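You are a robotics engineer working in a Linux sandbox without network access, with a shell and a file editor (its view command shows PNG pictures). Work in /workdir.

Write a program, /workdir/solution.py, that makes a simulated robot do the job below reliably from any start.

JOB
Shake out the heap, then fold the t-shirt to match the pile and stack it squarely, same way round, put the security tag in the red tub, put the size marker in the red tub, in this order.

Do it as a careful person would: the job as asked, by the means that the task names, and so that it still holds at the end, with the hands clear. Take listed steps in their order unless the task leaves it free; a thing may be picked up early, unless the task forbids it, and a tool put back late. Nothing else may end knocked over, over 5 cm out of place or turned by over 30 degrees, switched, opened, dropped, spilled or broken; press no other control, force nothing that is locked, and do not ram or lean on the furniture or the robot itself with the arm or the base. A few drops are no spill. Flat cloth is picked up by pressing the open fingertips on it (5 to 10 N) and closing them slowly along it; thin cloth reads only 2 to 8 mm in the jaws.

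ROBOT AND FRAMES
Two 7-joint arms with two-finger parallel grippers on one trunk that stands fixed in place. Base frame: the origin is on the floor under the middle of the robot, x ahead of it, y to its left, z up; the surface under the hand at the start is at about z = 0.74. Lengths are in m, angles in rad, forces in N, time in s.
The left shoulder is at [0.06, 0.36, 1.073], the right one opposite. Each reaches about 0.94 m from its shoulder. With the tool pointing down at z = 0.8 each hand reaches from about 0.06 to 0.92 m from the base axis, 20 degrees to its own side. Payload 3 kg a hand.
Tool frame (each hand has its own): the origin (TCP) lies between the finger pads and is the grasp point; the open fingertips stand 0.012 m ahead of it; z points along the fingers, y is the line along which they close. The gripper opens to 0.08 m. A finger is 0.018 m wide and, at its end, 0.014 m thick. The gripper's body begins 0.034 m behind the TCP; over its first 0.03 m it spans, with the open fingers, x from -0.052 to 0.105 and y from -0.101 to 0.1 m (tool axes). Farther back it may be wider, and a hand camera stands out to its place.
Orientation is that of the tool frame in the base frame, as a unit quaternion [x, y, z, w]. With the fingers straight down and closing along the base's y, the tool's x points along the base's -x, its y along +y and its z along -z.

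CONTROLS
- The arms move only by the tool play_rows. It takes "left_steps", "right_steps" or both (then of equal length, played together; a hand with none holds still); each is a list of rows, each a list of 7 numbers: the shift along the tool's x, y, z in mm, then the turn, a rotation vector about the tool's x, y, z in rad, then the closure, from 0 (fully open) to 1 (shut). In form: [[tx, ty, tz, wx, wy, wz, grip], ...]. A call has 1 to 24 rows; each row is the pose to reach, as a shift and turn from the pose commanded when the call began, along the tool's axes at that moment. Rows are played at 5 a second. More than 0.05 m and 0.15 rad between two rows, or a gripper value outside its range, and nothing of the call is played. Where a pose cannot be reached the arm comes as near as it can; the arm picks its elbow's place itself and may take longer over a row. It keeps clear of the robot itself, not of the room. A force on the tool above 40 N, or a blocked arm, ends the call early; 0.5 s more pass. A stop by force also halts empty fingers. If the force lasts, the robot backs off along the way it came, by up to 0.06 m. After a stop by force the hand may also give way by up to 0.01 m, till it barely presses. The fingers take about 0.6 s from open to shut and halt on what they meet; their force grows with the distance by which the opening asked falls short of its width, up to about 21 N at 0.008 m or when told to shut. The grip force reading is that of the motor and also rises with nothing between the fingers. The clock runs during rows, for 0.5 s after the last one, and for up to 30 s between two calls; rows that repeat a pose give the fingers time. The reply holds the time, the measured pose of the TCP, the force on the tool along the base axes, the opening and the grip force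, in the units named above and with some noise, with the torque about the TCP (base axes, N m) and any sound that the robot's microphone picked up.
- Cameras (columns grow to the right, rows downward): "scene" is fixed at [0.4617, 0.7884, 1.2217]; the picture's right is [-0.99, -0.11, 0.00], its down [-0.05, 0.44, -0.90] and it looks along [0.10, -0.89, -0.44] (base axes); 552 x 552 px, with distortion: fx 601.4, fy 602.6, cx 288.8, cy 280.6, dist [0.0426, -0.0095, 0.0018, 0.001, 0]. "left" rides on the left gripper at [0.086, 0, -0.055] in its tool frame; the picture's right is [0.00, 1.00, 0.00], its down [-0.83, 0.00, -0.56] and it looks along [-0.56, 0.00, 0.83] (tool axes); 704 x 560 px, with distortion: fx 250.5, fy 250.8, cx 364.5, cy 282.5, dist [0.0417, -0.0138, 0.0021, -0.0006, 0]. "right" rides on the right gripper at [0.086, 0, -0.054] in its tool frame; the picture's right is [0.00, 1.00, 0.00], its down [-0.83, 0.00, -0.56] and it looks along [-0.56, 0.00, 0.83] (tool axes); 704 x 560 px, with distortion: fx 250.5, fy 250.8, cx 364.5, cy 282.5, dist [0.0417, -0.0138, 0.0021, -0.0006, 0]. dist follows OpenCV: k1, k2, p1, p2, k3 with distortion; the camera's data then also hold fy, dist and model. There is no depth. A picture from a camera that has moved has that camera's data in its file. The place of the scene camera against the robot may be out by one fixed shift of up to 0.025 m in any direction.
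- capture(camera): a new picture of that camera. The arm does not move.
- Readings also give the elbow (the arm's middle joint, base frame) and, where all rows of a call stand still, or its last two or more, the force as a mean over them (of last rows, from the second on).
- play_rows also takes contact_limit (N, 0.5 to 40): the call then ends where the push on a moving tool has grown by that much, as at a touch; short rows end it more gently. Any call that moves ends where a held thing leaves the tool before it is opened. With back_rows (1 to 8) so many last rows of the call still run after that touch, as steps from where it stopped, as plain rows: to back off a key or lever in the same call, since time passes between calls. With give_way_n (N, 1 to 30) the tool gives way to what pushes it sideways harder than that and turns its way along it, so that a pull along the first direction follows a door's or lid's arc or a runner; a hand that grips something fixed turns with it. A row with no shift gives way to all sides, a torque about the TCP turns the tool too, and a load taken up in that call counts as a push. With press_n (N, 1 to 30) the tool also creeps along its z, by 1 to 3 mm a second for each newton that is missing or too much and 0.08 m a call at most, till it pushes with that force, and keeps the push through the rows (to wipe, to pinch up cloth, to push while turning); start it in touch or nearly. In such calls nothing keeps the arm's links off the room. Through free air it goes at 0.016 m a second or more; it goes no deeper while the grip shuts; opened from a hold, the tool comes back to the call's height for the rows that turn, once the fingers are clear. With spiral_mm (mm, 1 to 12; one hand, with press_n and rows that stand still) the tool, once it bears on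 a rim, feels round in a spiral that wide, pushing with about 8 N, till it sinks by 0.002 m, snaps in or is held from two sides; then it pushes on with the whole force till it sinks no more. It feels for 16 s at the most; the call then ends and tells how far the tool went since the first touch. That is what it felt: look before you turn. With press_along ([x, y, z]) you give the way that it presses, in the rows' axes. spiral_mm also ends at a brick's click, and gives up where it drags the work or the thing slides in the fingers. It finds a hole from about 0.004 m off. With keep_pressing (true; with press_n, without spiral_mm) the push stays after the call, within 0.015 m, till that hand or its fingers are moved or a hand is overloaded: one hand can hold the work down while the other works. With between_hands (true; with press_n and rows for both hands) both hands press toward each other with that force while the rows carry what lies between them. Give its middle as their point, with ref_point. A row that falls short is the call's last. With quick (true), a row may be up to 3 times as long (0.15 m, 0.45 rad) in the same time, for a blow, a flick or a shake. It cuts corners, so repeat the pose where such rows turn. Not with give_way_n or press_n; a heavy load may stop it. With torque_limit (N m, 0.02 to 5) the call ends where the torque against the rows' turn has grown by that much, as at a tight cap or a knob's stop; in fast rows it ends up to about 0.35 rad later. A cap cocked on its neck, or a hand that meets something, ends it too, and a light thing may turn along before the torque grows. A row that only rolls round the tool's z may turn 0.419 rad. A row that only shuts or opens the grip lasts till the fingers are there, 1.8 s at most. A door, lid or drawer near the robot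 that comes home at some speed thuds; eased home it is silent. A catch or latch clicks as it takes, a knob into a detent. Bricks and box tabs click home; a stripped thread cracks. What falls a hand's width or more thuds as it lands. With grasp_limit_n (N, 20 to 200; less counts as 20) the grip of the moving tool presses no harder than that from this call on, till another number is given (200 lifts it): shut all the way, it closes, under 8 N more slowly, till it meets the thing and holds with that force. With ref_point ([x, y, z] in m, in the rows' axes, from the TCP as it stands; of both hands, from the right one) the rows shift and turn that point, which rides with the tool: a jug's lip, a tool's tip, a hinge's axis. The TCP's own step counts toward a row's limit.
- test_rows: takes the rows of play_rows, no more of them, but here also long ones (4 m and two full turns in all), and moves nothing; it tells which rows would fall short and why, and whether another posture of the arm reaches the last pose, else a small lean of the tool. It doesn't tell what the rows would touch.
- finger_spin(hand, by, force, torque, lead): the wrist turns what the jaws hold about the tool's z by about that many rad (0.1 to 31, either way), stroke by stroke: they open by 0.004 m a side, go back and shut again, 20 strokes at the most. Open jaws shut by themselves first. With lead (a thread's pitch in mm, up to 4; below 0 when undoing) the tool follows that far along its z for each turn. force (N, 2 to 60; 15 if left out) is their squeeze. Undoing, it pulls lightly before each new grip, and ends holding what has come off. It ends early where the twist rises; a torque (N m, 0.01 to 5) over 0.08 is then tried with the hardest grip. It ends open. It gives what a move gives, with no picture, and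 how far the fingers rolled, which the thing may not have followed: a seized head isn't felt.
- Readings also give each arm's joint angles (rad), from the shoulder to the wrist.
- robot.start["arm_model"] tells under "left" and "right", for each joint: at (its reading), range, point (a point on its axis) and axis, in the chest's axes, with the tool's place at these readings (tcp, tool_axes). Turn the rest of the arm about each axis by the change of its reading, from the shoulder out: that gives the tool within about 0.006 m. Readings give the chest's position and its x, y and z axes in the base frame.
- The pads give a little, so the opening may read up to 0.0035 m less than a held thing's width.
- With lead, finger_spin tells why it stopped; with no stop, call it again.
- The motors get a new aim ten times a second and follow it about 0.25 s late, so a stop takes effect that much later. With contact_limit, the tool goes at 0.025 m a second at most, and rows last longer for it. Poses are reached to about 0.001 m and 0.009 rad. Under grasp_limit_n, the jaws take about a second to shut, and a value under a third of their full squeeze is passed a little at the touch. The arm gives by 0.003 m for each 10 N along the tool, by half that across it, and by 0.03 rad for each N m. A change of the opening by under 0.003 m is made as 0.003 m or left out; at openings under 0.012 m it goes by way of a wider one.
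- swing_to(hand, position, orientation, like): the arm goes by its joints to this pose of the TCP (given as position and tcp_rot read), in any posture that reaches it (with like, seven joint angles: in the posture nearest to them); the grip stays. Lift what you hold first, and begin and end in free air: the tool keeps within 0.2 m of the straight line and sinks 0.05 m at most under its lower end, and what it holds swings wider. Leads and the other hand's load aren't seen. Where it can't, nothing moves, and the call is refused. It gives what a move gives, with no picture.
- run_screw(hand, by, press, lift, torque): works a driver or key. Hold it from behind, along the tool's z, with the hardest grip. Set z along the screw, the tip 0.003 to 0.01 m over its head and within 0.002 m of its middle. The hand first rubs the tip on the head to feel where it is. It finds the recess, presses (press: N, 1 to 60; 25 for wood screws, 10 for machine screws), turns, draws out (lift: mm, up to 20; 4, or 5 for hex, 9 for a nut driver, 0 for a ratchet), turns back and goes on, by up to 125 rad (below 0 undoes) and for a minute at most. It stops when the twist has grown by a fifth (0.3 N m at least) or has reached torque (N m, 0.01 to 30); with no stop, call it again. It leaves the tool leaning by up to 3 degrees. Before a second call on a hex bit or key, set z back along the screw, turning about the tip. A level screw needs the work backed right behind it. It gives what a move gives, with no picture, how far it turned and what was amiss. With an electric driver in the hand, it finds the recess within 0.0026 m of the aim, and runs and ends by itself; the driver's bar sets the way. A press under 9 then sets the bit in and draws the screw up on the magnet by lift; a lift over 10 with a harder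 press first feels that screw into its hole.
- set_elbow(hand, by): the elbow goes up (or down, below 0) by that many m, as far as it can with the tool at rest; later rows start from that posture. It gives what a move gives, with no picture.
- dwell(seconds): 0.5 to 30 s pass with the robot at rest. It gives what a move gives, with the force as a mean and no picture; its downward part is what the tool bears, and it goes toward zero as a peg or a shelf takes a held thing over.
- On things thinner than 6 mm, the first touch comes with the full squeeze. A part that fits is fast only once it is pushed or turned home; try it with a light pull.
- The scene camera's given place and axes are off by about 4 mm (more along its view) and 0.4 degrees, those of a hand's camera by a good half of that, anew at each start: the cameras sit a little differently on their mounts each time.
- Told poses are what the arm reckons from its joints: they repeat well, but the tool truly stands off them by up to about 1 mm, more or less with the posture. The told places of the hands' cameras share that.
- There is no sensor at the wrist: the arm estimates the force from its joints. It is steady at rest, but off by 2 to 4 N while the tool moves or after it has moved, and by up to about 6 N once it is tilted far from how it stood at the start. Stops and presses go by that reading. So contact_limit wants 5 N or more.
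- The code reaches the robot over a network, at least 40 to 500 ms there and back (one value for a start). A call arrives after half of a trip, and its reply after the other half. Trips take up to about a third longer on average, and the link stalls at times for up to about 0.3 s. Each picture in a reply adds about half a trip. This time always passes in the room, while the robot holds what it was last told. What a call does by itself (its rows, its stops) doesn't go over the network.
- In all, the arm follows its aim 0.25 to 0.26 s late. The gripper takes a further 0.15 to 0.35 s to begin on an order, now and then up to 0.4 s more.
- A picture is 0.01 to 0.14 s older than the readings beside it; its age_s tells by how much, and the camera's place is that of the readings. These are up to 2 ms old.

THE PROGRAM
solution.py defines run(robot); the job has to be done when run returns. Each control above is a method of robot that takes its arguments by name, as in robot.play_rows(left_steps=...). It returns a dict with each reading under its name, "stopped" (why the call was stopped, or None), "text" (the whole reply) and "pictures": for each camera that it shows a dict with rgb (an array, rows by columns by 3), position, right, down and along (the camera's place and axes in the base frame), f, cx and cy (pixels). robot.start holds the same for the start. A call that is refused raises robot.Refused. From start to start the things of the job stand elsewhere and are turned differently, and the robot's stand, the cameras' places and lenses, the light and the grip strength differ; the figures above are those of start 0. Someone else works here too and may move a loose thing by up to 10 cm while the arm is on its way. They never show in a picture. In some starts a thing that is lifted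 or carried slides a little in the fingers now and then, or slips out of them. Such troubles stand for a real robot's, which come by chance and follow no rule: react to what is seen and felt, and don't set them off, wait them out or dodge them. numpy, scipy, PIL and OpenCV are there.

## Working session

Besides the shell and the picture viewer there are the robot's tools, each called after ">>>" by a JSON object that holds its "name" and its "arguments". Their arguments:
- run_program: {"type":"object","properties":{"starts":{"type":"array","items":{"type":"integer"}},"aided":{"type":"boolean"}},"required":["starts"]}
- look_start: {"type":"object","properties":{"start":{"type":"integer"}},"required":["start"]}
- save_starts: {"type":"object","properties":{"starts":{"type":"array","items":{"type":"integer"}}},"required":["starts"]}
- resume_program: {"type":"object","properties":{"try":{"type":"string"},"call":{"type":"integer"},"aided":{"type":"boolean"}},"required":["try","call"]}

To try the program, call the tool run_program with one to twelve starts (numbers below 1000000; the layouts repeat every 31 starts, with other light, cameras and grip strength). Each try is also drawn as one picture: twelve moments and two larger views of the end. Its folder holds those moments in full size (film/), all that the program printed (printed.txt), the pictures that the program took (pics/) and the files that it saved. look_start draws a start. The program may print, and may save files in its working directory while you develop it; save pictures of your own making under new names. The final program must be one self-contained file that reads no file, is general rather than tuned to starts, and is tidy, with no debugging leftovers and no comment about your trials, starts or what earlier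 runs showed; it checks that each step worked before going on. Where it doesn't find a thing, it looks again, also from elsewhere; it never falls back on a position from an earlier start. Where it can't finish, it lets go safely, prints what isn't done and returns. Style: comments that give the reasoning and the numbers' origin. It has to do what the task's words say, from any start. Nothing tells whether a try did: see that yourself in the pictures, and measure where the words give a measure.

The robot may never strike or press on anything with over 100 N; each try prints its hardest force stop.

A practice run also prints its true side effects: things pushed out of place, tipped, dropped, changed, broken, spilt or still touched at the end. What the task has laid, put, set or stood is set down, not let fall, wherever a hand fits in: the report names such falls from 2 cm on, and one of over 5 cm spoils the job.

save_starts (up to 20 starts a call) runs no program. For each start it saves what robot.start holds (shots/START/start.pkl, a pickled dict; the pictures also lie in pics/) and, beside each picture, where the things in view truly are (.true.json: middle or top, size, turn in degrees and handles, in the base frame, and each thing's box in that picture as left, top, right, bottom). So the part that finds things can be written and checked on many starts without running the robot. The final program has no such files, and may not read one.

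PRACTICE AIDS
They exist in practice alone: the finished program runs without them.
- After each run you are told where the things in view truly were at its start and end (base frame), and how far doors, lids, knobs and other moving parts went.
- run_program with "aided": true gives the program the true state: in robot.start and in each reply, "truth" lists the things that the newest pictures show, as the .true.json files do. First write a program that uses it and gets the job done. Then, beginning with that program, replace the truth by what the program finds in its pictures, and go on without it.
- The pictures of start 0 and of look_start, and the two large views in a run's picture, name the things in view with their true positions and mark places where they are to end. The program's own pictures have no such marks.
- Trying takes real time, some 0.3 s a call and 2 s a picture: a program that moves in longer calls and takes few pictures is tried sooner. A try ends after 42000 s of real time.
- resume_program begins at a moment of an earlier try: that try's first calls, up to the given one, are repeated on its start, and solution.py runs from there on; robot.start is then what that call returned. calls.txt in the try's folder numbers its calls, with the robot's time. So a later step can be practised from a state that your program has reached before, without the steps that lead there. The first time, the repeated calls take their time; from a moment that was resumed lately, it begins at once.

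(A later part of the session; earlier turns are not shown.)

>>> {"name": "run_program", "arguments": {"starts": [94,96,104,107,112,118,116,106,103,110,115,122], "aided": true}}

```text
start 94: the program ran to its end; ended at 338 s after 157 calls; force stops 0; side effects: none; picture: runs/042_start94/film.png
truly, at the start (base frame, m): blue t-shirt middle [0.669, 0.393, 0.77], its own corners (two of the hem, then the upper outer ends) [[0.598, 0.385, 0.742], [0.653, 0.391, 0.741], [0.705, 0.291, 0.741], [0.609, 0.468, 0.741]], the middle of its top edge [0.756, 0.366, 0.744], 20% lying open; security tag middle [0.482, -0.1, 0.749], turned -159.0 degrees; red tub top [0.653, -0.163, 0.743], turned -90.0 degrees; size marker middle [0.545, -0.14, 0.75], turned 71.0 degrees; folded blue t-shirt middle [0.571, 0.076, 0.771], turned -96.0 degrees; folded blue t-shirt middle [0.581, 0.073, 0.75], turned -98.0 degrees; rim block pack middle [0.545, -0.499, 0.802], turned -85.0 degrees; lint sheet pack middle [0.615, -0.499, 0.807], turned -86.0 degrees; red tub middle [0.653, -0.163, 0.762], turned -90.0 degrees; display hook middle [0.735, -0.44, 0.807], turned -90.0 degrees; display hook middle [0.735, -0.5, 0.807], turned -90.0 degrees; lint sheet pack middle [0.545, -0.582, 0.807], turned -86.0 degrees; rim block pack middle [0.615, -0.582, 0.802], turned -94.0 degrees; display hook middle [0.735, -0.56, 0.807], turned -90.0 degrees; clothes basket middle [0.867, -0.017, 0.765], turned -94.0 degrees
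truly, at the end (base frame, m): blue t-shirt middle [0.514, 0.371, 0.764], its own corners (two of the hem, then the upper outer ends) [[0.451, 0.458, 0.742], [0.431, 0.375, 0.748], [0.456, 0.311, 0.753], [0.529, 0.456, 0.741]], the middle of its top edge [0.475, 0.293, 0.742], 23% lying open; security tag middle [0.482, -0.1, 0.749], turned -159.0 degrees; red tub top [0.653, -0.163, 0.743], turned -90.0 degrees; size marker middle [0.545, -0.14, 0.75], turned 71.0 degrees; rim block pack middle [0.545, -0.499, 0.802], turned -85.0 degrees; lint sheet pack middle [0.615, -0.499, 0.807], turned -86.0 degrees; red tub middle [0.653, -0.163, 0.762], turned -90.0 degrees; lint sheet pack middle [0.545, -0.582, 0.807], turned -86.0 degrees; rim block pack middle [0.615, -0.582, 0.802], turned -94.0 degrees; display hook middle [0.735, -0.44, 0.807], turned -90.0 degrees
Stopped because the place to pinch is too near the other hand. Not done: shake out, fold and stack the t-shirt; put the security tag in the red tub; put the size marker in the red tub.

start 96: the program ran to its end; ended at 466 s after 212 calls; force stops 0; side effects: none; picture: runs/042_start96/film.png
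truly, at the start (base frame, m): blue t-shirt middle [0.669, 0.493, 0.77], its own corners (two of the hem, then the upper outer ends) [[0.598, 0.485, 0.742], [0.653, 0.491, 0.741], [0.705, 0.391, 0.741], [0.609, 0.568, 0.741]], the middle of its top edge [0.756, 0.466, 0.744], 20% lying open; security tag middle [0.533, -0.047, 0.749], turned 75.0 degrees; red tub top [0.65, -0.057, 0.743], turned -85.0 degrees; size marker middle [0.549, -0.12, 0.75], turned -116.0 degrees; rim block pack middle [0.545, -0.399, 0.802], turned -85.0 degrees; lint sheet pack middle [0.615, -0.399, 0.807], turned -86.0 degrees; folded blue t-shirt middle [0.576, 0.174, 0.771], turned -79.0 degrees; lint sheet pack middle [0.545, -0.482, 0.807], turned -86.0 degrees; folded blue t-shirt middle [0.587, 0.186, 0.75], turned -82.0 degrees; rim block pack middle [0.615, -0.482, 0.802], turned -94.0 degrees; display hook middle [0.735, -0.34, 0.807], turned -90.0 degrees; red tub middle [0.65, -0.057, 0.762], turned -85.0 degrees; display hook middle [0.735, -0.4, 0.807], turned -90.0 degrees; display hook middle [0.735, -0.46, 0.807], turned -90.0 degrees
truly, at the end (base frame, m): blue t-shirt middle [0.601, 0.166, 0.793], its own corners (two of the hem, then the upper outer ends) [[0.63, 0.236, 0.783], [0.697, 0.159, 0.788], [0.616, 0.18, 0.782], [0.606, 0.221, 0.789]], the middle of its top edge [0.706, 0.185, 0.771], 31% lying open; security tag middle [0.642, -0.056, 0.753], turned -174.0 degrees; red tub top [0.651, -0.057, 0.743], turned -85.0 degrees; size marker middle [0.682, -0.054, 0.754], turned 5.0 degrees; rim block pack middle [0.545, -0.399, 0.802], turned -85.0 degrees; lint sheet pack middle [0.615, -0.399, 0.807], turned -86.0 degrees; lint sheet pack middle [0.545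, -0.482, 0.807], turned -86.0 degrees; rim block pack middle [0.615, -0.482, 0.802], turned -94.0 degrees; display hook middle [0.735, -0.34, 0.807], turned -90.0 degrees; folded blue t-shirt middle [0.576, 0.173, 0.771], turned -79.0 degrees; display hook middle [0.735, -0.4, 0.807], turned -90.0 degrees; red tub middle [0.651, -0.057, 0.762], turned -85.0 degrees; folded blue t-shirt middle [0.587, 0.185, 0.75], turned -82.0 degrees; display hook middle [0.735, -0.46, 0.807], turned -90.0 degrees
Not done as asked: the shirt does not lie squarely on the pile.

start 104: the program ran to its end; ended at 620 s after 256 calls; force stops 0; side effects: none; picture: runs/042_start104/film.png
truly, at the start (base frame, m): blue t-shirt middle [0.669, 0.393, 0.77], its own corners (two of the hem, then the upper outer ends) [[0.598, 0.385, 0.742], [0.653, 0.391, 0.741], [0.705, 0.291, 0.741], [0.609, 0.468, 0.741]], the middle of its top edge [0.756, 0.366, 0.744], 20% lying open; security tag middle [0.519, -0.183, 0.749], turned 98.0 degrees; red tub top [0.652, -0.127, 0.743], turned -102.0 degrees; size marker middle [0.54, -0.104, 0.75], turned 45.0 degrees; rim block pack middle [0.545, -0.499, 0.802], turned -85.0 degrees; lint sheet pack middle [0.615, -0.499, 0.807], turned -86.0 degrees; folded blue t-shirt middle [0.579, 0.122, 0.771], turned -82.0 degrees; lint sheet pack middle [0.545, -0.582, 0.807], turned -86.0 degrees; folded blue t-shirt middle [0.59, 0.132, 0.75], turned -85.0 degrees; rim block pack middle [0.615, -0.582, 0.802], turned -94.0 degrees; display hook middle [0.735, -0.44, 0.807], turned -90.0 degrees; display hook middle [0.735, -0.5, 0.807], turned -90.0 degrees; red tub middle [0.652, -0.127, 0.762], turned -102.0 degrees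; display hook middle [0.735, -0.56, 0.807], turned -90.0 degrees
truly, at the end (base frame, m): blue t-shirt middle [0.578, 0.131, 0.8], its own corners (two of the hem, then the upper outer ends) [[0.645, 0.194, 0.784], [0.671, 0.091, 0.797], [0.574, 0.161, 0.798], [0.63, 0.184, 0.782]], the middle of its top edge [0.669, 0.129, 0.793], 21% lying open; security tag middle [0.519, -0.183, 0.749], turned 98.0 degrees; red tub top [0.652, -0.127, 0.743], turned -102.0 degrees; size marker middle [0.54, -0.104, 0.75], turned 45.0 degrees; red tub middle [0.652, -0.127, 0.762], turned -102.0 degrees; folded blue t-shirt middle [0.579, 0.122, 0.771], turned -82.0 degrees; folded blue t-shirt middle [0.59, 0.132, 0.75], turned -85.0 degrees; rim block pack middle [0.545, -0.499, 0.802], turned -85.0 degrees; display hook middle [0.735, -0.44, 0.807], turned -90.0 degrees; lint sheet pack middle [0.615, -0.499, 0.807], turned -86.0 degrees; clothes basket middle [0.885, -0.009, 0.765], turned -95.0 degrees; display hook middle [0.735, -0.5, 0.807], turned -90.0 degrees
EXC .py", line 134, in call
    reply = getattr(self.robot, control)(**arguments)
  File "solution.py", line 1227, in call
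    if _NOW['t']>HARD: raise RuntimeError('hard cap')
                       ^^^^^^^^^^^^^^^^^^^^^^^^^^^^^^
RuntimeError: hard cap

start 107: the program ran to its end; ended at 514 s after 215 calls; force stops 0; side effects: tee is still touched; picture: runs/042_start107/film.png
truly, at the start (base frame, m): blue t-shirt middle [0.669, 0.293, 0.77], its own corners (two of the hem, then the upper outer ends) [[0.598, 0.285, 0.742], [0.653, 0.291, 0.741], [0.705, 0.191, 0.741], [0.609, 0.368, 0.741]], the middle of its top edge [0.756, 0.266, 0.744], 20% lying open; security tag middle [0.482, -0.199, 0.749], turned 93.0 degrees; red tub top [0.655, -0.248, 0.743], turned -81.0 degrees; size marker middle [0.552, -0.274, 0.75], turned 7.0 degrees; rim block pack middle [0.545, -0.599, 0.802], turned -85.0 degrees; red tub middle [0.655, -0.248, 0.762], turned -81.0 degrees; folded blue t-shirt middle [0.582, -0.05, 0.771], turned -85.0 degrees; lint sheet pack middle [0.615, -0.599, 0.807], turned -86.0 degrees; folded blue t-shirt middle [0.594, -0.042, 0.75], turned -87.0 degrees; display hook middle [0.735, -0.54, 0.807], turned -90.0 degrees; lint sheet pack middle [0.545, -0.682, 0.807], turned -86.0 degrees; display hook middle [0.735, -0.6, 0.807], turned -90.0 degrees; rim block pack middle [0.615, -0.682, 0.802], turned -94.0 degrees
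truly, at the end (base frame, m): blue t-shirt middle [0.718, 0.441, 0.75], its own corners (two of the hem, then the upper outer ends) [[0.656, 0.186, 0.751], [0.599, 0.349, 0.742], [0.744, 0.648, 0.742], [0.607, 0.463, 0.743]], the middle of its top edge [0.805, 0.575, 0.755], 44% lying open; security tag middle [0.482, -0.199, 0.749], turned 93.0 degrees; red tub top [0.655, -0.248, 0.743], turned -81.0 degrees; size marker middle [0.552, -0.274, 0.75], turned 7.0 degrees; red tub middle [0.655, -0.248, 0.762], turned -81.0 degrees; folded blue t-shirt middle [0.582, -0.05, 0.771], turned -85.0 degrees; folded blue t-shirt middle [0.594, -0.042, 0.75], turned -87.0 degrees; rim block pack middle [0.545, -0.599, 0.802], turned -85.0 degrees; lint sheet pack middle [0.615, -0.599, 0.807], turned -86.0 degrees
EXC     ~~~~~~~~~~~~~^^
  File "solution.py", line 731, in open_out
    T_cap()  #dev
    ~~~~~^^
  File "solution.py", line 1214, in T_cap
    if _NOW['t']>CAP: raise RuntimeError('cap')
                      ^^^^^^^^^^^^^^^^^^^^^^^^^
RuntimeError: cap

start 112: the program ran to its end; ended at 497 s after 217 calls; force stops 0; side effects: tee is still touched; picture: runs/042_start112/film.png
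truly, at the start (base frame, m): blue t-shirt middle [0.669, 0.393, 0.77], its own corners (two of the hem, then the upper outer ends) [[0.598, 0.385, 0.742], [0.653, 0.391, 0.741], [0.705, 0.291, 0.741], [0.609, 0.468, 0.741]], the middle of its top edge [0.756, 0.366, 0.744], 20% lying open; security tag middle [0.46, -0.074, 0.749], turned -141.0 degrees; red tub top [0.595, -0.131, 0.743], turned -83.0 degrees; size marker middle [0.49, -0.17, 0.75], turned -12.0 degrees; folded blue t-shirt middle [0.582, 0.079, 0.771], turned -90.0 degrees; folded blue t-shirt middle [0.592, 0.082, 0.75], turned -92.0 degrees; rim block pack middle [0.545, -0.499, 0.802], turned -85.0 degrees; lint sheet pack middle [0.615, -0.499, 0.807], turned -86.0 degrees; red tub middle [0.595, -0.131, 0.762], turned -83.0 degrees; display hook middle [0.735, -0.44, 0.807], turned -90.0 degrees; display hook middle [0.735, -0.5, 0.807], turned -90.0 degrees; lint sheet pack middle [0.545, -0.582, 0.807], turned -86.0 degrees; rim block pack middle [0.615, -0.582, 0.802], turned -94.0 degrees; display hook middle [0.735, -0.56, 0.807], turned -90.0 degrees
truly, at the end (base frame, m): blue t-shirt middle [0.574, 0.541, 0.753], its own corners (two of the hem, then the upper outer ends) [[0.558, 0.59, 0.748], [0.625, 0.792, 0.742], [0.518, 0.563, 0.741], [0.602, 0.32, 0.748]], the middle of its top edge [0.563, 0.493, 0.742], 47% lying open; security tag middle [0.46, -0.074, 0.749], turned -141.0 degrees; red tub top [0.595, -0.131, 0.743], turned -83.0 degrees; size marker middle [0.49, -0.17, 0.75], turned -12.0 degrees; folded blue t-shirt middle [0.592, 0.082, 0.75], turned -92.0 degrees; folded blue t-shirt middle [0.582, 0.079, 0.771], turned -90.0 degrees; rim block pack middle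 [0.545, -0.499, 0.802], turned -85.0 degrees; red tub middle [0.595, -0.131, 0.762], turned -83.0 degrees; lint sheet pack middle [0.615, -0.499, 0.807], turned -86.0 degrees; lint sheet pack middle [0.545, -0.582, 0.807], turned -86.0 degrees; clothes basket middle [0.871, 0.003, 0.765], turned -86.0 degrees; rim block pack middle [0.615, -0.582, 0.802], turned -94.0 degrees; display hook middle [0.735, -0.44, 0.807], turned -90.0 degrees
EXC     ~~~~~~~~~~~~~^^
  File "solution.py", line 731, in open_out
    T_cap()  #dev
    ~~~~~^^
  File "solution.py", line 1214, in T_cap
    if _NOW['t']>CAP: raise RuntimeError('cap')
                      ^^^^^^^^^^^^^^^^^^^^^^^^^
RuntimeError: cap

start 118: the program ran to its end; ended at 621 s after 274 calls; force stops 0; side effects: none; picture: runs/042_start118/film.png
truly, at the start (base frame, m): blue t-shirt middle [0.668, 0.393, 0.77], its own corners (two of the hem, then the upper outer ends) [[0.598, 0.385, 0.742], [0.653, 0.391, 0.741], [0.705, 0.291, 0.741], [0.609, 0.468, 0.741]], the middle of its top edge [0.755, 0.366, 0.744], 20% lying open; security tag middle [0.478, -0.032, 0.749], turned 176.0 degrees; red tub top [0.639, -0.142, 0.743], turned -66.0 degrees; size marker middle [0.518, -0.125, 0.75], turned 57.0 degrees; folded blue t-shirt middle [0.578, 0.12, 0.771], turned -88.0 degrees; folded blue t-shirt middle [0.588, 0.125, 0.75], turned -91.0 degrees; lint sheet pack middle [0.615, -0.499, 0.807], turned -86.0 degrees; rim block pack middle [0.545, -0.499, 0.802], turned -85.0 degrees; display hook middle [0.735, -0.44, 0.807], turned -90.0 degrees; lint sheet pack middle [0.545, -0.582, 0.807], turned -85.0 degrees; display hook middle [0.735, -0.5, 0.807], turned -90.0 degrees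; rim block pack middle [0.615, -0.582, 0.802], turned -94.0 degrees; display hook middle [0.735, -0.56, 0.807], turned -90.0 degrees; red tub middle [0.639, -0.142, 0.762], turned -66.0 degrees
truly, at the end (base frame, m): blue t-shirt middle [0.572, 0.123, 0.796], its own corners (two of the hem, then the upper outer ends) [[0.651, 0.161, 0.79], [0.65, 0.07, 0.8], [0.563, 0.154, 0.787], [0.629, 0.124, 0.787]], the middle of its top edge [0.688, 0.124, 0.783], 27% lying open; security tag middle [0.631, -0.127, 0.753], turned 25.0 degrees; red tub top [0.639, -0.142, 0.743], turned -66.0 degrees; size marker middle [0.518, -0.125, 0.75], turned 57.0 degrees; red tub middle [0.639, -0.142, 0.762], turned -66.0 degrees; folded blue t-shirt middle [0.578, 0.12, 0.771], turned -88.0 degrees; folded blue t-shirt middle [0.588, 0.125, 0.75], turned -91.0 degrees; clothes basket middle [0.878, 0.012, 0.765], turned -87.0 degrees; display hook middle [0.735, -0.44, 0.807], turned -90.0 degrees; lint sheet pack middle [0.615, -0.499, 0.807], turned -86.0 degrees; rim block pack middle [0.545, -0.499, 0.802], turned -85.0 degrees; display hook middle [0.735, -0.5, 0.807], turned -90.0 degrees
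EXC .py", line 134, in call
    reply = getattr(self.robot, control)(**arguments)
  File "solution.py", line 1227, in call
    if _NOW['t']>HARD: raise RuntimeError('hard cap')
                       ^^^^^^^^^^^^^^^^^^^^^^^^^^^^^^
RuntimeError: hard cap

start 116: the program ran to its end; ended at 310 s after 162 calls; force stops 0; side effects: none; picture: runs/042_start116/film.png
truly, at the start (base frame, m): blue t-shirt middle [0.719, 0.293, 0.77], its own corners (two of the hem, then the upper outer ends) [[0.648, 0.285, 0.742], [0.703, 0.291, 0.741], [0.755, 0.191, 0.741], [0.659, 0.368, 0.741]], the middle of its top edge [0.805, 0.266, 0.744], 20% lying open; security tag middle [0.529, -0.294, 0.749], turned -143.0 degrees; red tub top [0.641, -0.194, 0.743], turned -96.0 degrees; size marker middle [0.531, -0.234, 0.75], turned 10.0 degrees; folded blue t-shirt middle [0.617, 0.004, 0.771], turned -94.0 degrees; rim block pack middle [0.595, -0.599, 0.802], turned -85.0 degrees; folded blue t-shirt middle [0.627, 0.003, 0.75], turned -97.0 degrees; lint sheet pack middle [0.665, -0.599, 0.807], turned -86.0 degrees; red tub middle [0.641, -0.194, 0.762], turned -96.0 degrees; lint sheet pack middle [0.595, -0.682, 0.807], turned -85.0 degrees; rim block pack middle [0.665, -0.682, 0.802], turned -94.0 degrees; display hook middle [0.785, -0.54, 0.807], turned -90.0 degrees
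truly, at the end (base frame, m): blue t-shirt middle [0.625, 0.003, 0.798], its own corners (two of the hem, then the upper outer ends) [[0.718, 0.046, 0.783], [0.687, -0.069, 0.796], [0.677, 0.003, 0.783], [0.674, 0.061, 0.783]], the middle of its top edge [0.736, -0.017, 0.79], 27% lying open; security tag middle [0.624, -0.196, 0.753], turned -98.0 degrees; red tub top [0.641, -0.194, 0.743], turned -96.0 degrees; size marker middle [0.669, -0.196, 0.754], turned -5.0 degrees; red tub middle [0.641, -0.194, 0.762], turned -96.0 degrees; folded blue t-shirt middle [0.617, 0.004, 0.771], turned -94.0 degrees; rim block pack middle [0.595, -0.599, 0.802], turned -85.0 degrees

start 106: the program ran to its end; ended at 303 s after 147 calls; force stops 0; side effects: none; picture: runs/042_start106/film.png
truly, at the start (base frame, m): blue t-shirt middle [0.669, 0.293, 0.77], its own corners (two of the hem, then the upper outer ends) [[0.598, 0.285, 0.742], [0.653, 0.291, 0.741], [0.705, 0.191, 0.741], [0.609, 0.368, 0.741]], the middle of its top edge [0.755, 0.266, 0.744], 20% lying open; security tag middle [0.596, -0.206, 0.749], turned -172.0 degrees; red tub top [0.626, -0.321, 0.743], turned 93.0 degrees; size marker middle [0.482, -0.253, 0.75], turned -22.0 degrees; folded blue t-shirt middle [0.583, -0.065, 0.771], turned -84.0 degrees; rim block pack middle [0.545, -0.599, 0.802], turned -85.0 degrees; red tub middle [0.626, -0.321, 0.762], turned 93.0 degrees; folded blue t-shirt middle [0.594, -0.057, 0.75], turned -87.0 degrees; lint sheet pack middle [0.615, -0.599, 0.807], turned -86.0 degrees; lint sheet pack middle [0.545, -0.682, 0.807], turned -85.0 degrees; clothes basket middle [0.866, -0.087, 0.765], turned -91.0 degrees
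truly, at the end (base frame, m): blue t-shirt middle [0.57, -0.06, 0.8], its own corners (two of the hem, then the upper outer ends) [[0.656, -0.018, 0.783], [0.649, -0.11, 0.795], [0.585, -0.039, 0.786], [0.611, -0.012, 0.782]], the middle of its top edge [0.674, -0.051, 0.802], 22% lying open; security tag middle [0.624, -0.305, 0.753], turned 11.0 degrees; red tub top [0.626, -0.321, 0.743], turned 93.0 degrees; size marker middle [0.611, -0.343, 0.754], turned -176.0 degrees; red tub middle [0.626, -0.321, 0.762], turned 93.0 degrees; folded blue t-shirt middle [0.583, -0.065, 0.771], turned -84.0 degrees; folded blue t-shirt middle [0.594, -0.057, 0.75], turned -87.0 degrees; rim block pack middle [0.545, -0.599, 0.802], turned -85.0 degrees; lint sheet pack middle [0.615, -0.599, 0.807], turned -86.0 degrees

start 103: the program ran to its end; ended at 444 s after 221 calls; force stops 0; side effects: none; picture: runs/042_start103/film.png
truly, at the start (base frame, m): blue t-shirt middle [0.651, 0.368, 0.77], its own corners (two of the hem, then the upper outer ends) [[0.722, 0.376, 0.742], [0.666, 0.369, 0.741], [0.615, 0.469, 0.741], [0.711, 0.292, 0.741]], the middle of its top edge [0.564, 0.394, 0.744], 20% lying open; security tag middle [0.521, -0.098, 0.749], turned -72.0 degrees; red tub top [0.642, -0.144, 0.743], turned -90.0 degrees; size marker middle [0.463, -0.094, 0.75], turned -151.0 degrees; folded blue t-shirt middle [0.557, 0.06, 0.771], turned -89.0 degrees; rim block pack middle [0.545, -0.499, 0.802], turned -85.0 degrees; lint sheet pack middle [0.615, -0.499, 0.807], turned -86.0 degrees; folded blue t-shirt middle [0.567, 0.064, 0.75], turned -92.0 degrees; lint sheet pack middle [0.545, -0.582, 0.807], turned -85.0 degrees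; display hook middle [0.735, -0.44, 0.807], turned -90.0 degrees; rim block pack middle [0.615, -0.582, 0.802], turned -94.0 degrees; display hook middle [0.735, -0.5, 0.807], turned -90.0 degrees; red tub middle [0.642, -0.144, 0.762], turned -90.0 degrees; display hook middle [0.735, -0.56, 0.807], turned -90.0 degrees; clothes basket middle [0.869, -0.024, 0.765], turned -85.0 degrees
truly, at the end (base frame, m): blue t-shirt middle [0.541, 0.066, 0.796], its own corners (two of the hem, then the upper outer ends) [[0.636, 0.092, 0.785], [0.614, -0.007, 0.794], [0.554, 0.083, 0.786], [0.576, 0.08, 0.782]], the middle of its top edge [0.65, 0.043, 0.783], 27% lying open; security tag middle [0.629, -0.15, 0.753], turned 13.0 degrees; red tub top [0.642, -0.144, 0.743], turned -90.0 degrees; size marker middle [0.667, -0.142, 0.754], turned 109.0 degrees; rim block pack middle [0.545, -0.499, 0.802], turned -85.0 degrees; lint sheet pack middle [0.615, -0.499, 0.807], turned -86.0 degrees; red tub middle [0.642, -0.144, 0.762], turned -90.0 degrees; lint sheet pack middle [0.545, -0.582, 0.807], turned -85.0 degrees; rim block pack middle [0.615, -0.582, 0.802], turned -94.0 degrees; display hook middle [0.735, -0.44, 0.807], turned -90.0 degrees

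start 110: the program ran to its end; ended at 433 s after 218 calls; force stops 0; side effects: none; picture: runs/042_start110/film.png
truly, at the start (base frame, m): blue t-shirt middle [0.651, 0.468, 0.77], its own corners (two of the hem, then the upper outer ends) [[0.722, 0.476, 0.742], [0.666, 0.469, 0.741], [0.615, 0.569, 0.741], [0.711, 0.392, 0.741]], the middle of its top edge [0.564, 0.494, 0.744], 20% lying open; security tag middle [0.453, -0.065, 0.749], turned 74.0 degrees; red tub top [0.666, -0.058, 0.743], turned -91.0 degrees; size marker middle [0.557, -0.023, 0.75], turned -147.0 degrees; folded blue t-shirt middle [0.594, 0.162, 0.771], turned -94.0 degrees; folded blue t-shirt middle [0.604, 0.161, 0.75], turned -96.0 degrees; rim block pack middle [0.545, -0.399, 0.802], turned -85.0 degrees; lint sheet pack middle [0.615, -0.399, 0.807], turned -86.0 degrees; lint sheet pack middle [0.545, -0.482, 0.807], turned -85.0 degrees; rim block pack middle [0.615, -0.482, 0.802], turned -94.0 degrees; display hook middle [0.735, -0.34, 0.807], turned -90.0 degrees; red tub middle [0.666, -0.058, 0.762], turned -91.0 degrees
truly, at the end (base frame, m): blue t-shirt middle [0.589, 0.164, 0.8], its own corners (two of the hem, then the upper outer ends) [[0.674, 0.205, 0.783], [0.659, 0.103, 0.796], [0.622, 0.18, 0.786], [0.651, 0.174, 0.783]], the middle of its top edge [0.679, 0.132, 0.787], 24% lying open; security tag middle [0.643, -0.048, 0.753], turned 178.0 degrees; red tub top [0.666, -0.058, 0.743], turned -91.0 degrees; size marker middle [0.699, -0.054, 0.754], turned 3.0 degrees; rim block pack middle [0.545, -0.399, 0.802], turned -85.0 degrees; lint sheet pack middle [0.615, -0.399, 0.807], turned -86.0 degrees; lint sheet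 pack middle [0.545, -0.482, 0.807], turned -85.0 degrees; rim block pack middle [0.615, -0.482, 0.802], turned -94.0 degrees; display hook middle [0.735, -0.34, 0.807], turned -90.0 degrees; display hook middle [0.735, -0.4, 0.807], turned -90.0 degrees; folded blue t-shirt middle [0.593, 0.161, 0.771], turned -98.0 degrees; red tub middle [0.666, -0.058, 0.762], turned -91.0 degrees; folded blue t-shirt middle [0.604, 0.161, 0.75], turned -97.0 degrees; display hook middle [0.735, -0.46, 0.807], turned -90.0 degrees

start 115: the program ran to its end; ended at 468 s after 217 calls; force stops 0; side effects: none; picture: runs/042_start115/film.png
truly, at the start (base frame, m): blue t-shirt middle [0.651, 0.468, 0.77], its own corners (two of the hem, then the upper outer ends) [[0.722, 0.476, 0.742], [0.666, 0.469, 0.741], [0.615, 0.569, 0.741], [0.711, 0.392, 0.741]], the middle of its top edge [0.564, 0.494, 0.744], 20% lying open; security tag middle [0.481, -0.073, 0.749], turned -60.0 degrees; red tub top [0.623, -0.135, 0.743], turned 142.0 degrees; size marker middle [0.589, 0.002, 0.75], turned -143.0 degrees; folded blue t-shirt middle [0.58, 0.161, 0.771], turned -87.0 degrees; folded blue t-shirt middle [0.591, 0.166, 0.75], turned -90.0 degrees; lint sheet pack middle [0.615, -0.399, 0.807], turned -86.0 degrees; rim block pack middle [0.545, -0.399, 0.802], turned -85.0 degrees; red tub middle [0.623, -0.135, 0.762], turned 142.0 degrees; display hook middle [0.735, -0.34, 0.807], turned -90.0 degrees; display hook middle [0.735, -0.4, 0.807], turned -90.0 degrees; lint sheet pack middle [0.545, -0.482, 0.807], turned -85.0 degrees; rim block pack middle [0.615, -0.482, 0.802], turned -94.0 degrees; clothes basket middle [0.873, 0.091, 0.765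], turned -95.0 degrees; display hook middle [0.735, -0.46, 0.807], turned -90.0 degrees
truly, at the end (base frame, m): blue t-shirt middle [0.578, 0.166, 0.798], its own corners (two of the hem, then the upper outer ends) [[0.653, 0.21, 0.783], [0.649, 0.124, 0.797], [0.568, 0.202, 0.798], [0.615, 0.169, 0.782]], the middle of its top edge [0.679, 0.154, 0.783], 26% lying open; security tag middle [0.616, -0.14, 0.753], turned 143.0 degrees; red tub top [0.623, -0.134, 0.743], turned 143.0 degrees; size marker middle [0.641, -0.115, 0.754], turned 143.0 degrees; rim block pack middle [0.545, -0.399, 0.802], turned -85.0 degrees; lint sheet pack middle [0.615, -0.399, 0.807], turned -86.0 degrees; lint sheet pack middle [0.545, -0.482, 0.807], turned -85.0 degrees; rim block pack middle [0.615, -0.482, 0.802], turned -94.0 degrees; red tub middle [0.623, -0.134, 0.762], turned 143.0 degrees; display hook middle [0.735, -0.34, 0.807], turned -90.0 degrees; display hook middle [0.735, -0.4, 0.807], turned -90.0 degrees; folded blue t-shirt middle [0.58, 0.16, 0.771], turned -87.0 degrees; folded blue t-shirt middle [0.591, 0.166, 0.75], turned -90.0 degrees; display hook middle [0.735, -0.46, 0.807], turned -90.0 degrees

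start 122: the program ran to its end; ended at 575 s after 238 calls; force stops 0; side effects: tee is still touched; picture: runs/042_start122/film.png
truly, at the start (base frame, m): blue t-shirt middle [0.651, 0.468, 0.77], its own corners (two of the hem, then the upper outer ends) [[0.722, 0.476, 0.742], [0.666, 0.469, 0.741], [0.615, 0.569, 0.741], [0.711, 0.392, 0.741]], the middle of its top edge [0.564, 0.494, 0.744], 20% lying open; security tag middle [0.457, -0.036, 0.749], turned -50.0 degrees; red tub top [0.593, -0.034, 0.743], turned -87.0 degrees; size marker middle [0.454, -0.112, 0.75], turned 63.0 degrees; folded blue t-shirt middle [0.577, 0.168, 0.771], turned -87.0 degrees; folded blue t-shirt middle [0.588, 0.173, 0.75], turned -90.0 degrees; lint sheet pack middle [0.615, -0.399, 0.807], turned -86.0 degrees; display hook middle [0.735, -0.34, 0.807], turned -90.0 degrees; rim block pack middle [0.545, -0.399, 0.802], turned -85.0 degrees; display hook middle [0.735, -0.4, 0.807], turned -90.0 degrees; red tub middle [0.593, -0.034, 0.762], turned -87.0 degrees; lint sheet pack middle [0.545, -0.482, 0.807], turned -85.0 degrees; rim block pack middle [0.615, -0.482, 0.802], turned -94.0 degrees; display hook middle [0.735, -0.46, 0.807], turned -90.0 degrees
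truly, at the end (base frame, m): blue t-shirt middle [0.565, 0.679, 0.755], its own corners (two of the hem, then the upper outer ends) [[0.514, 0.484, 0.741], [0.554, 0.523, 0.742], [0.566, 0.701, 0.789], [0.653, 0.651, 0.761]], the middle of its top edge [0.613, 0.865, 0.743], 31% lying open; security tag middle [0.457, -0.036, 0.749], turned -50.0 degrees; red tub top [0.593, -0.034, 0.743], turned -87.0 degrees; size marker middle [0.454, -0.112, 0.75], turned 63.0 degrees; rim block pack middle [0.545, -0.399, 0.802], turned -85.0 degrees; folded blue t-shirt middle [0.588, 0.173, 0.75], turned -90.0 degrees; lint sheet pack middle [0.615, -0.399, 0.807], turned -86.0 degrees; folded blue t-shirt middle [0.577, 0.168, 0.771], turned -87.0 degrees; lint sheet pack middle [0.545, -0.482, 0.807], turned -85.0 degrees; rim block pack middle [0.615, -0.482, 0.802], turned -94.0 degrees; display hook middle [0.735, -0.34, 0.807], turned -90.0 degrees; red tub middle [0.593, -0.034, 0.762], turned -87.0 degrees; display hook middle [0.735, -0.4, 0.807], turned -90.0 degrees; display hook middle [0.735, -0.46, 0.807], turned -90.0 degrees
EXC     ~~~~~~~~~~~~~^^
  File "solution.py", line 731, in open_out
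    T_cap()  #dev
    ~~~~~^^
  File "solution.py", line 1214, in T_cap
    if _NOW['t']>CAP: raise RuntimeError('cap')
                      ^^^^^^^^^^^^^^^^^^^^^^^^^
RuntimeError: cap
```

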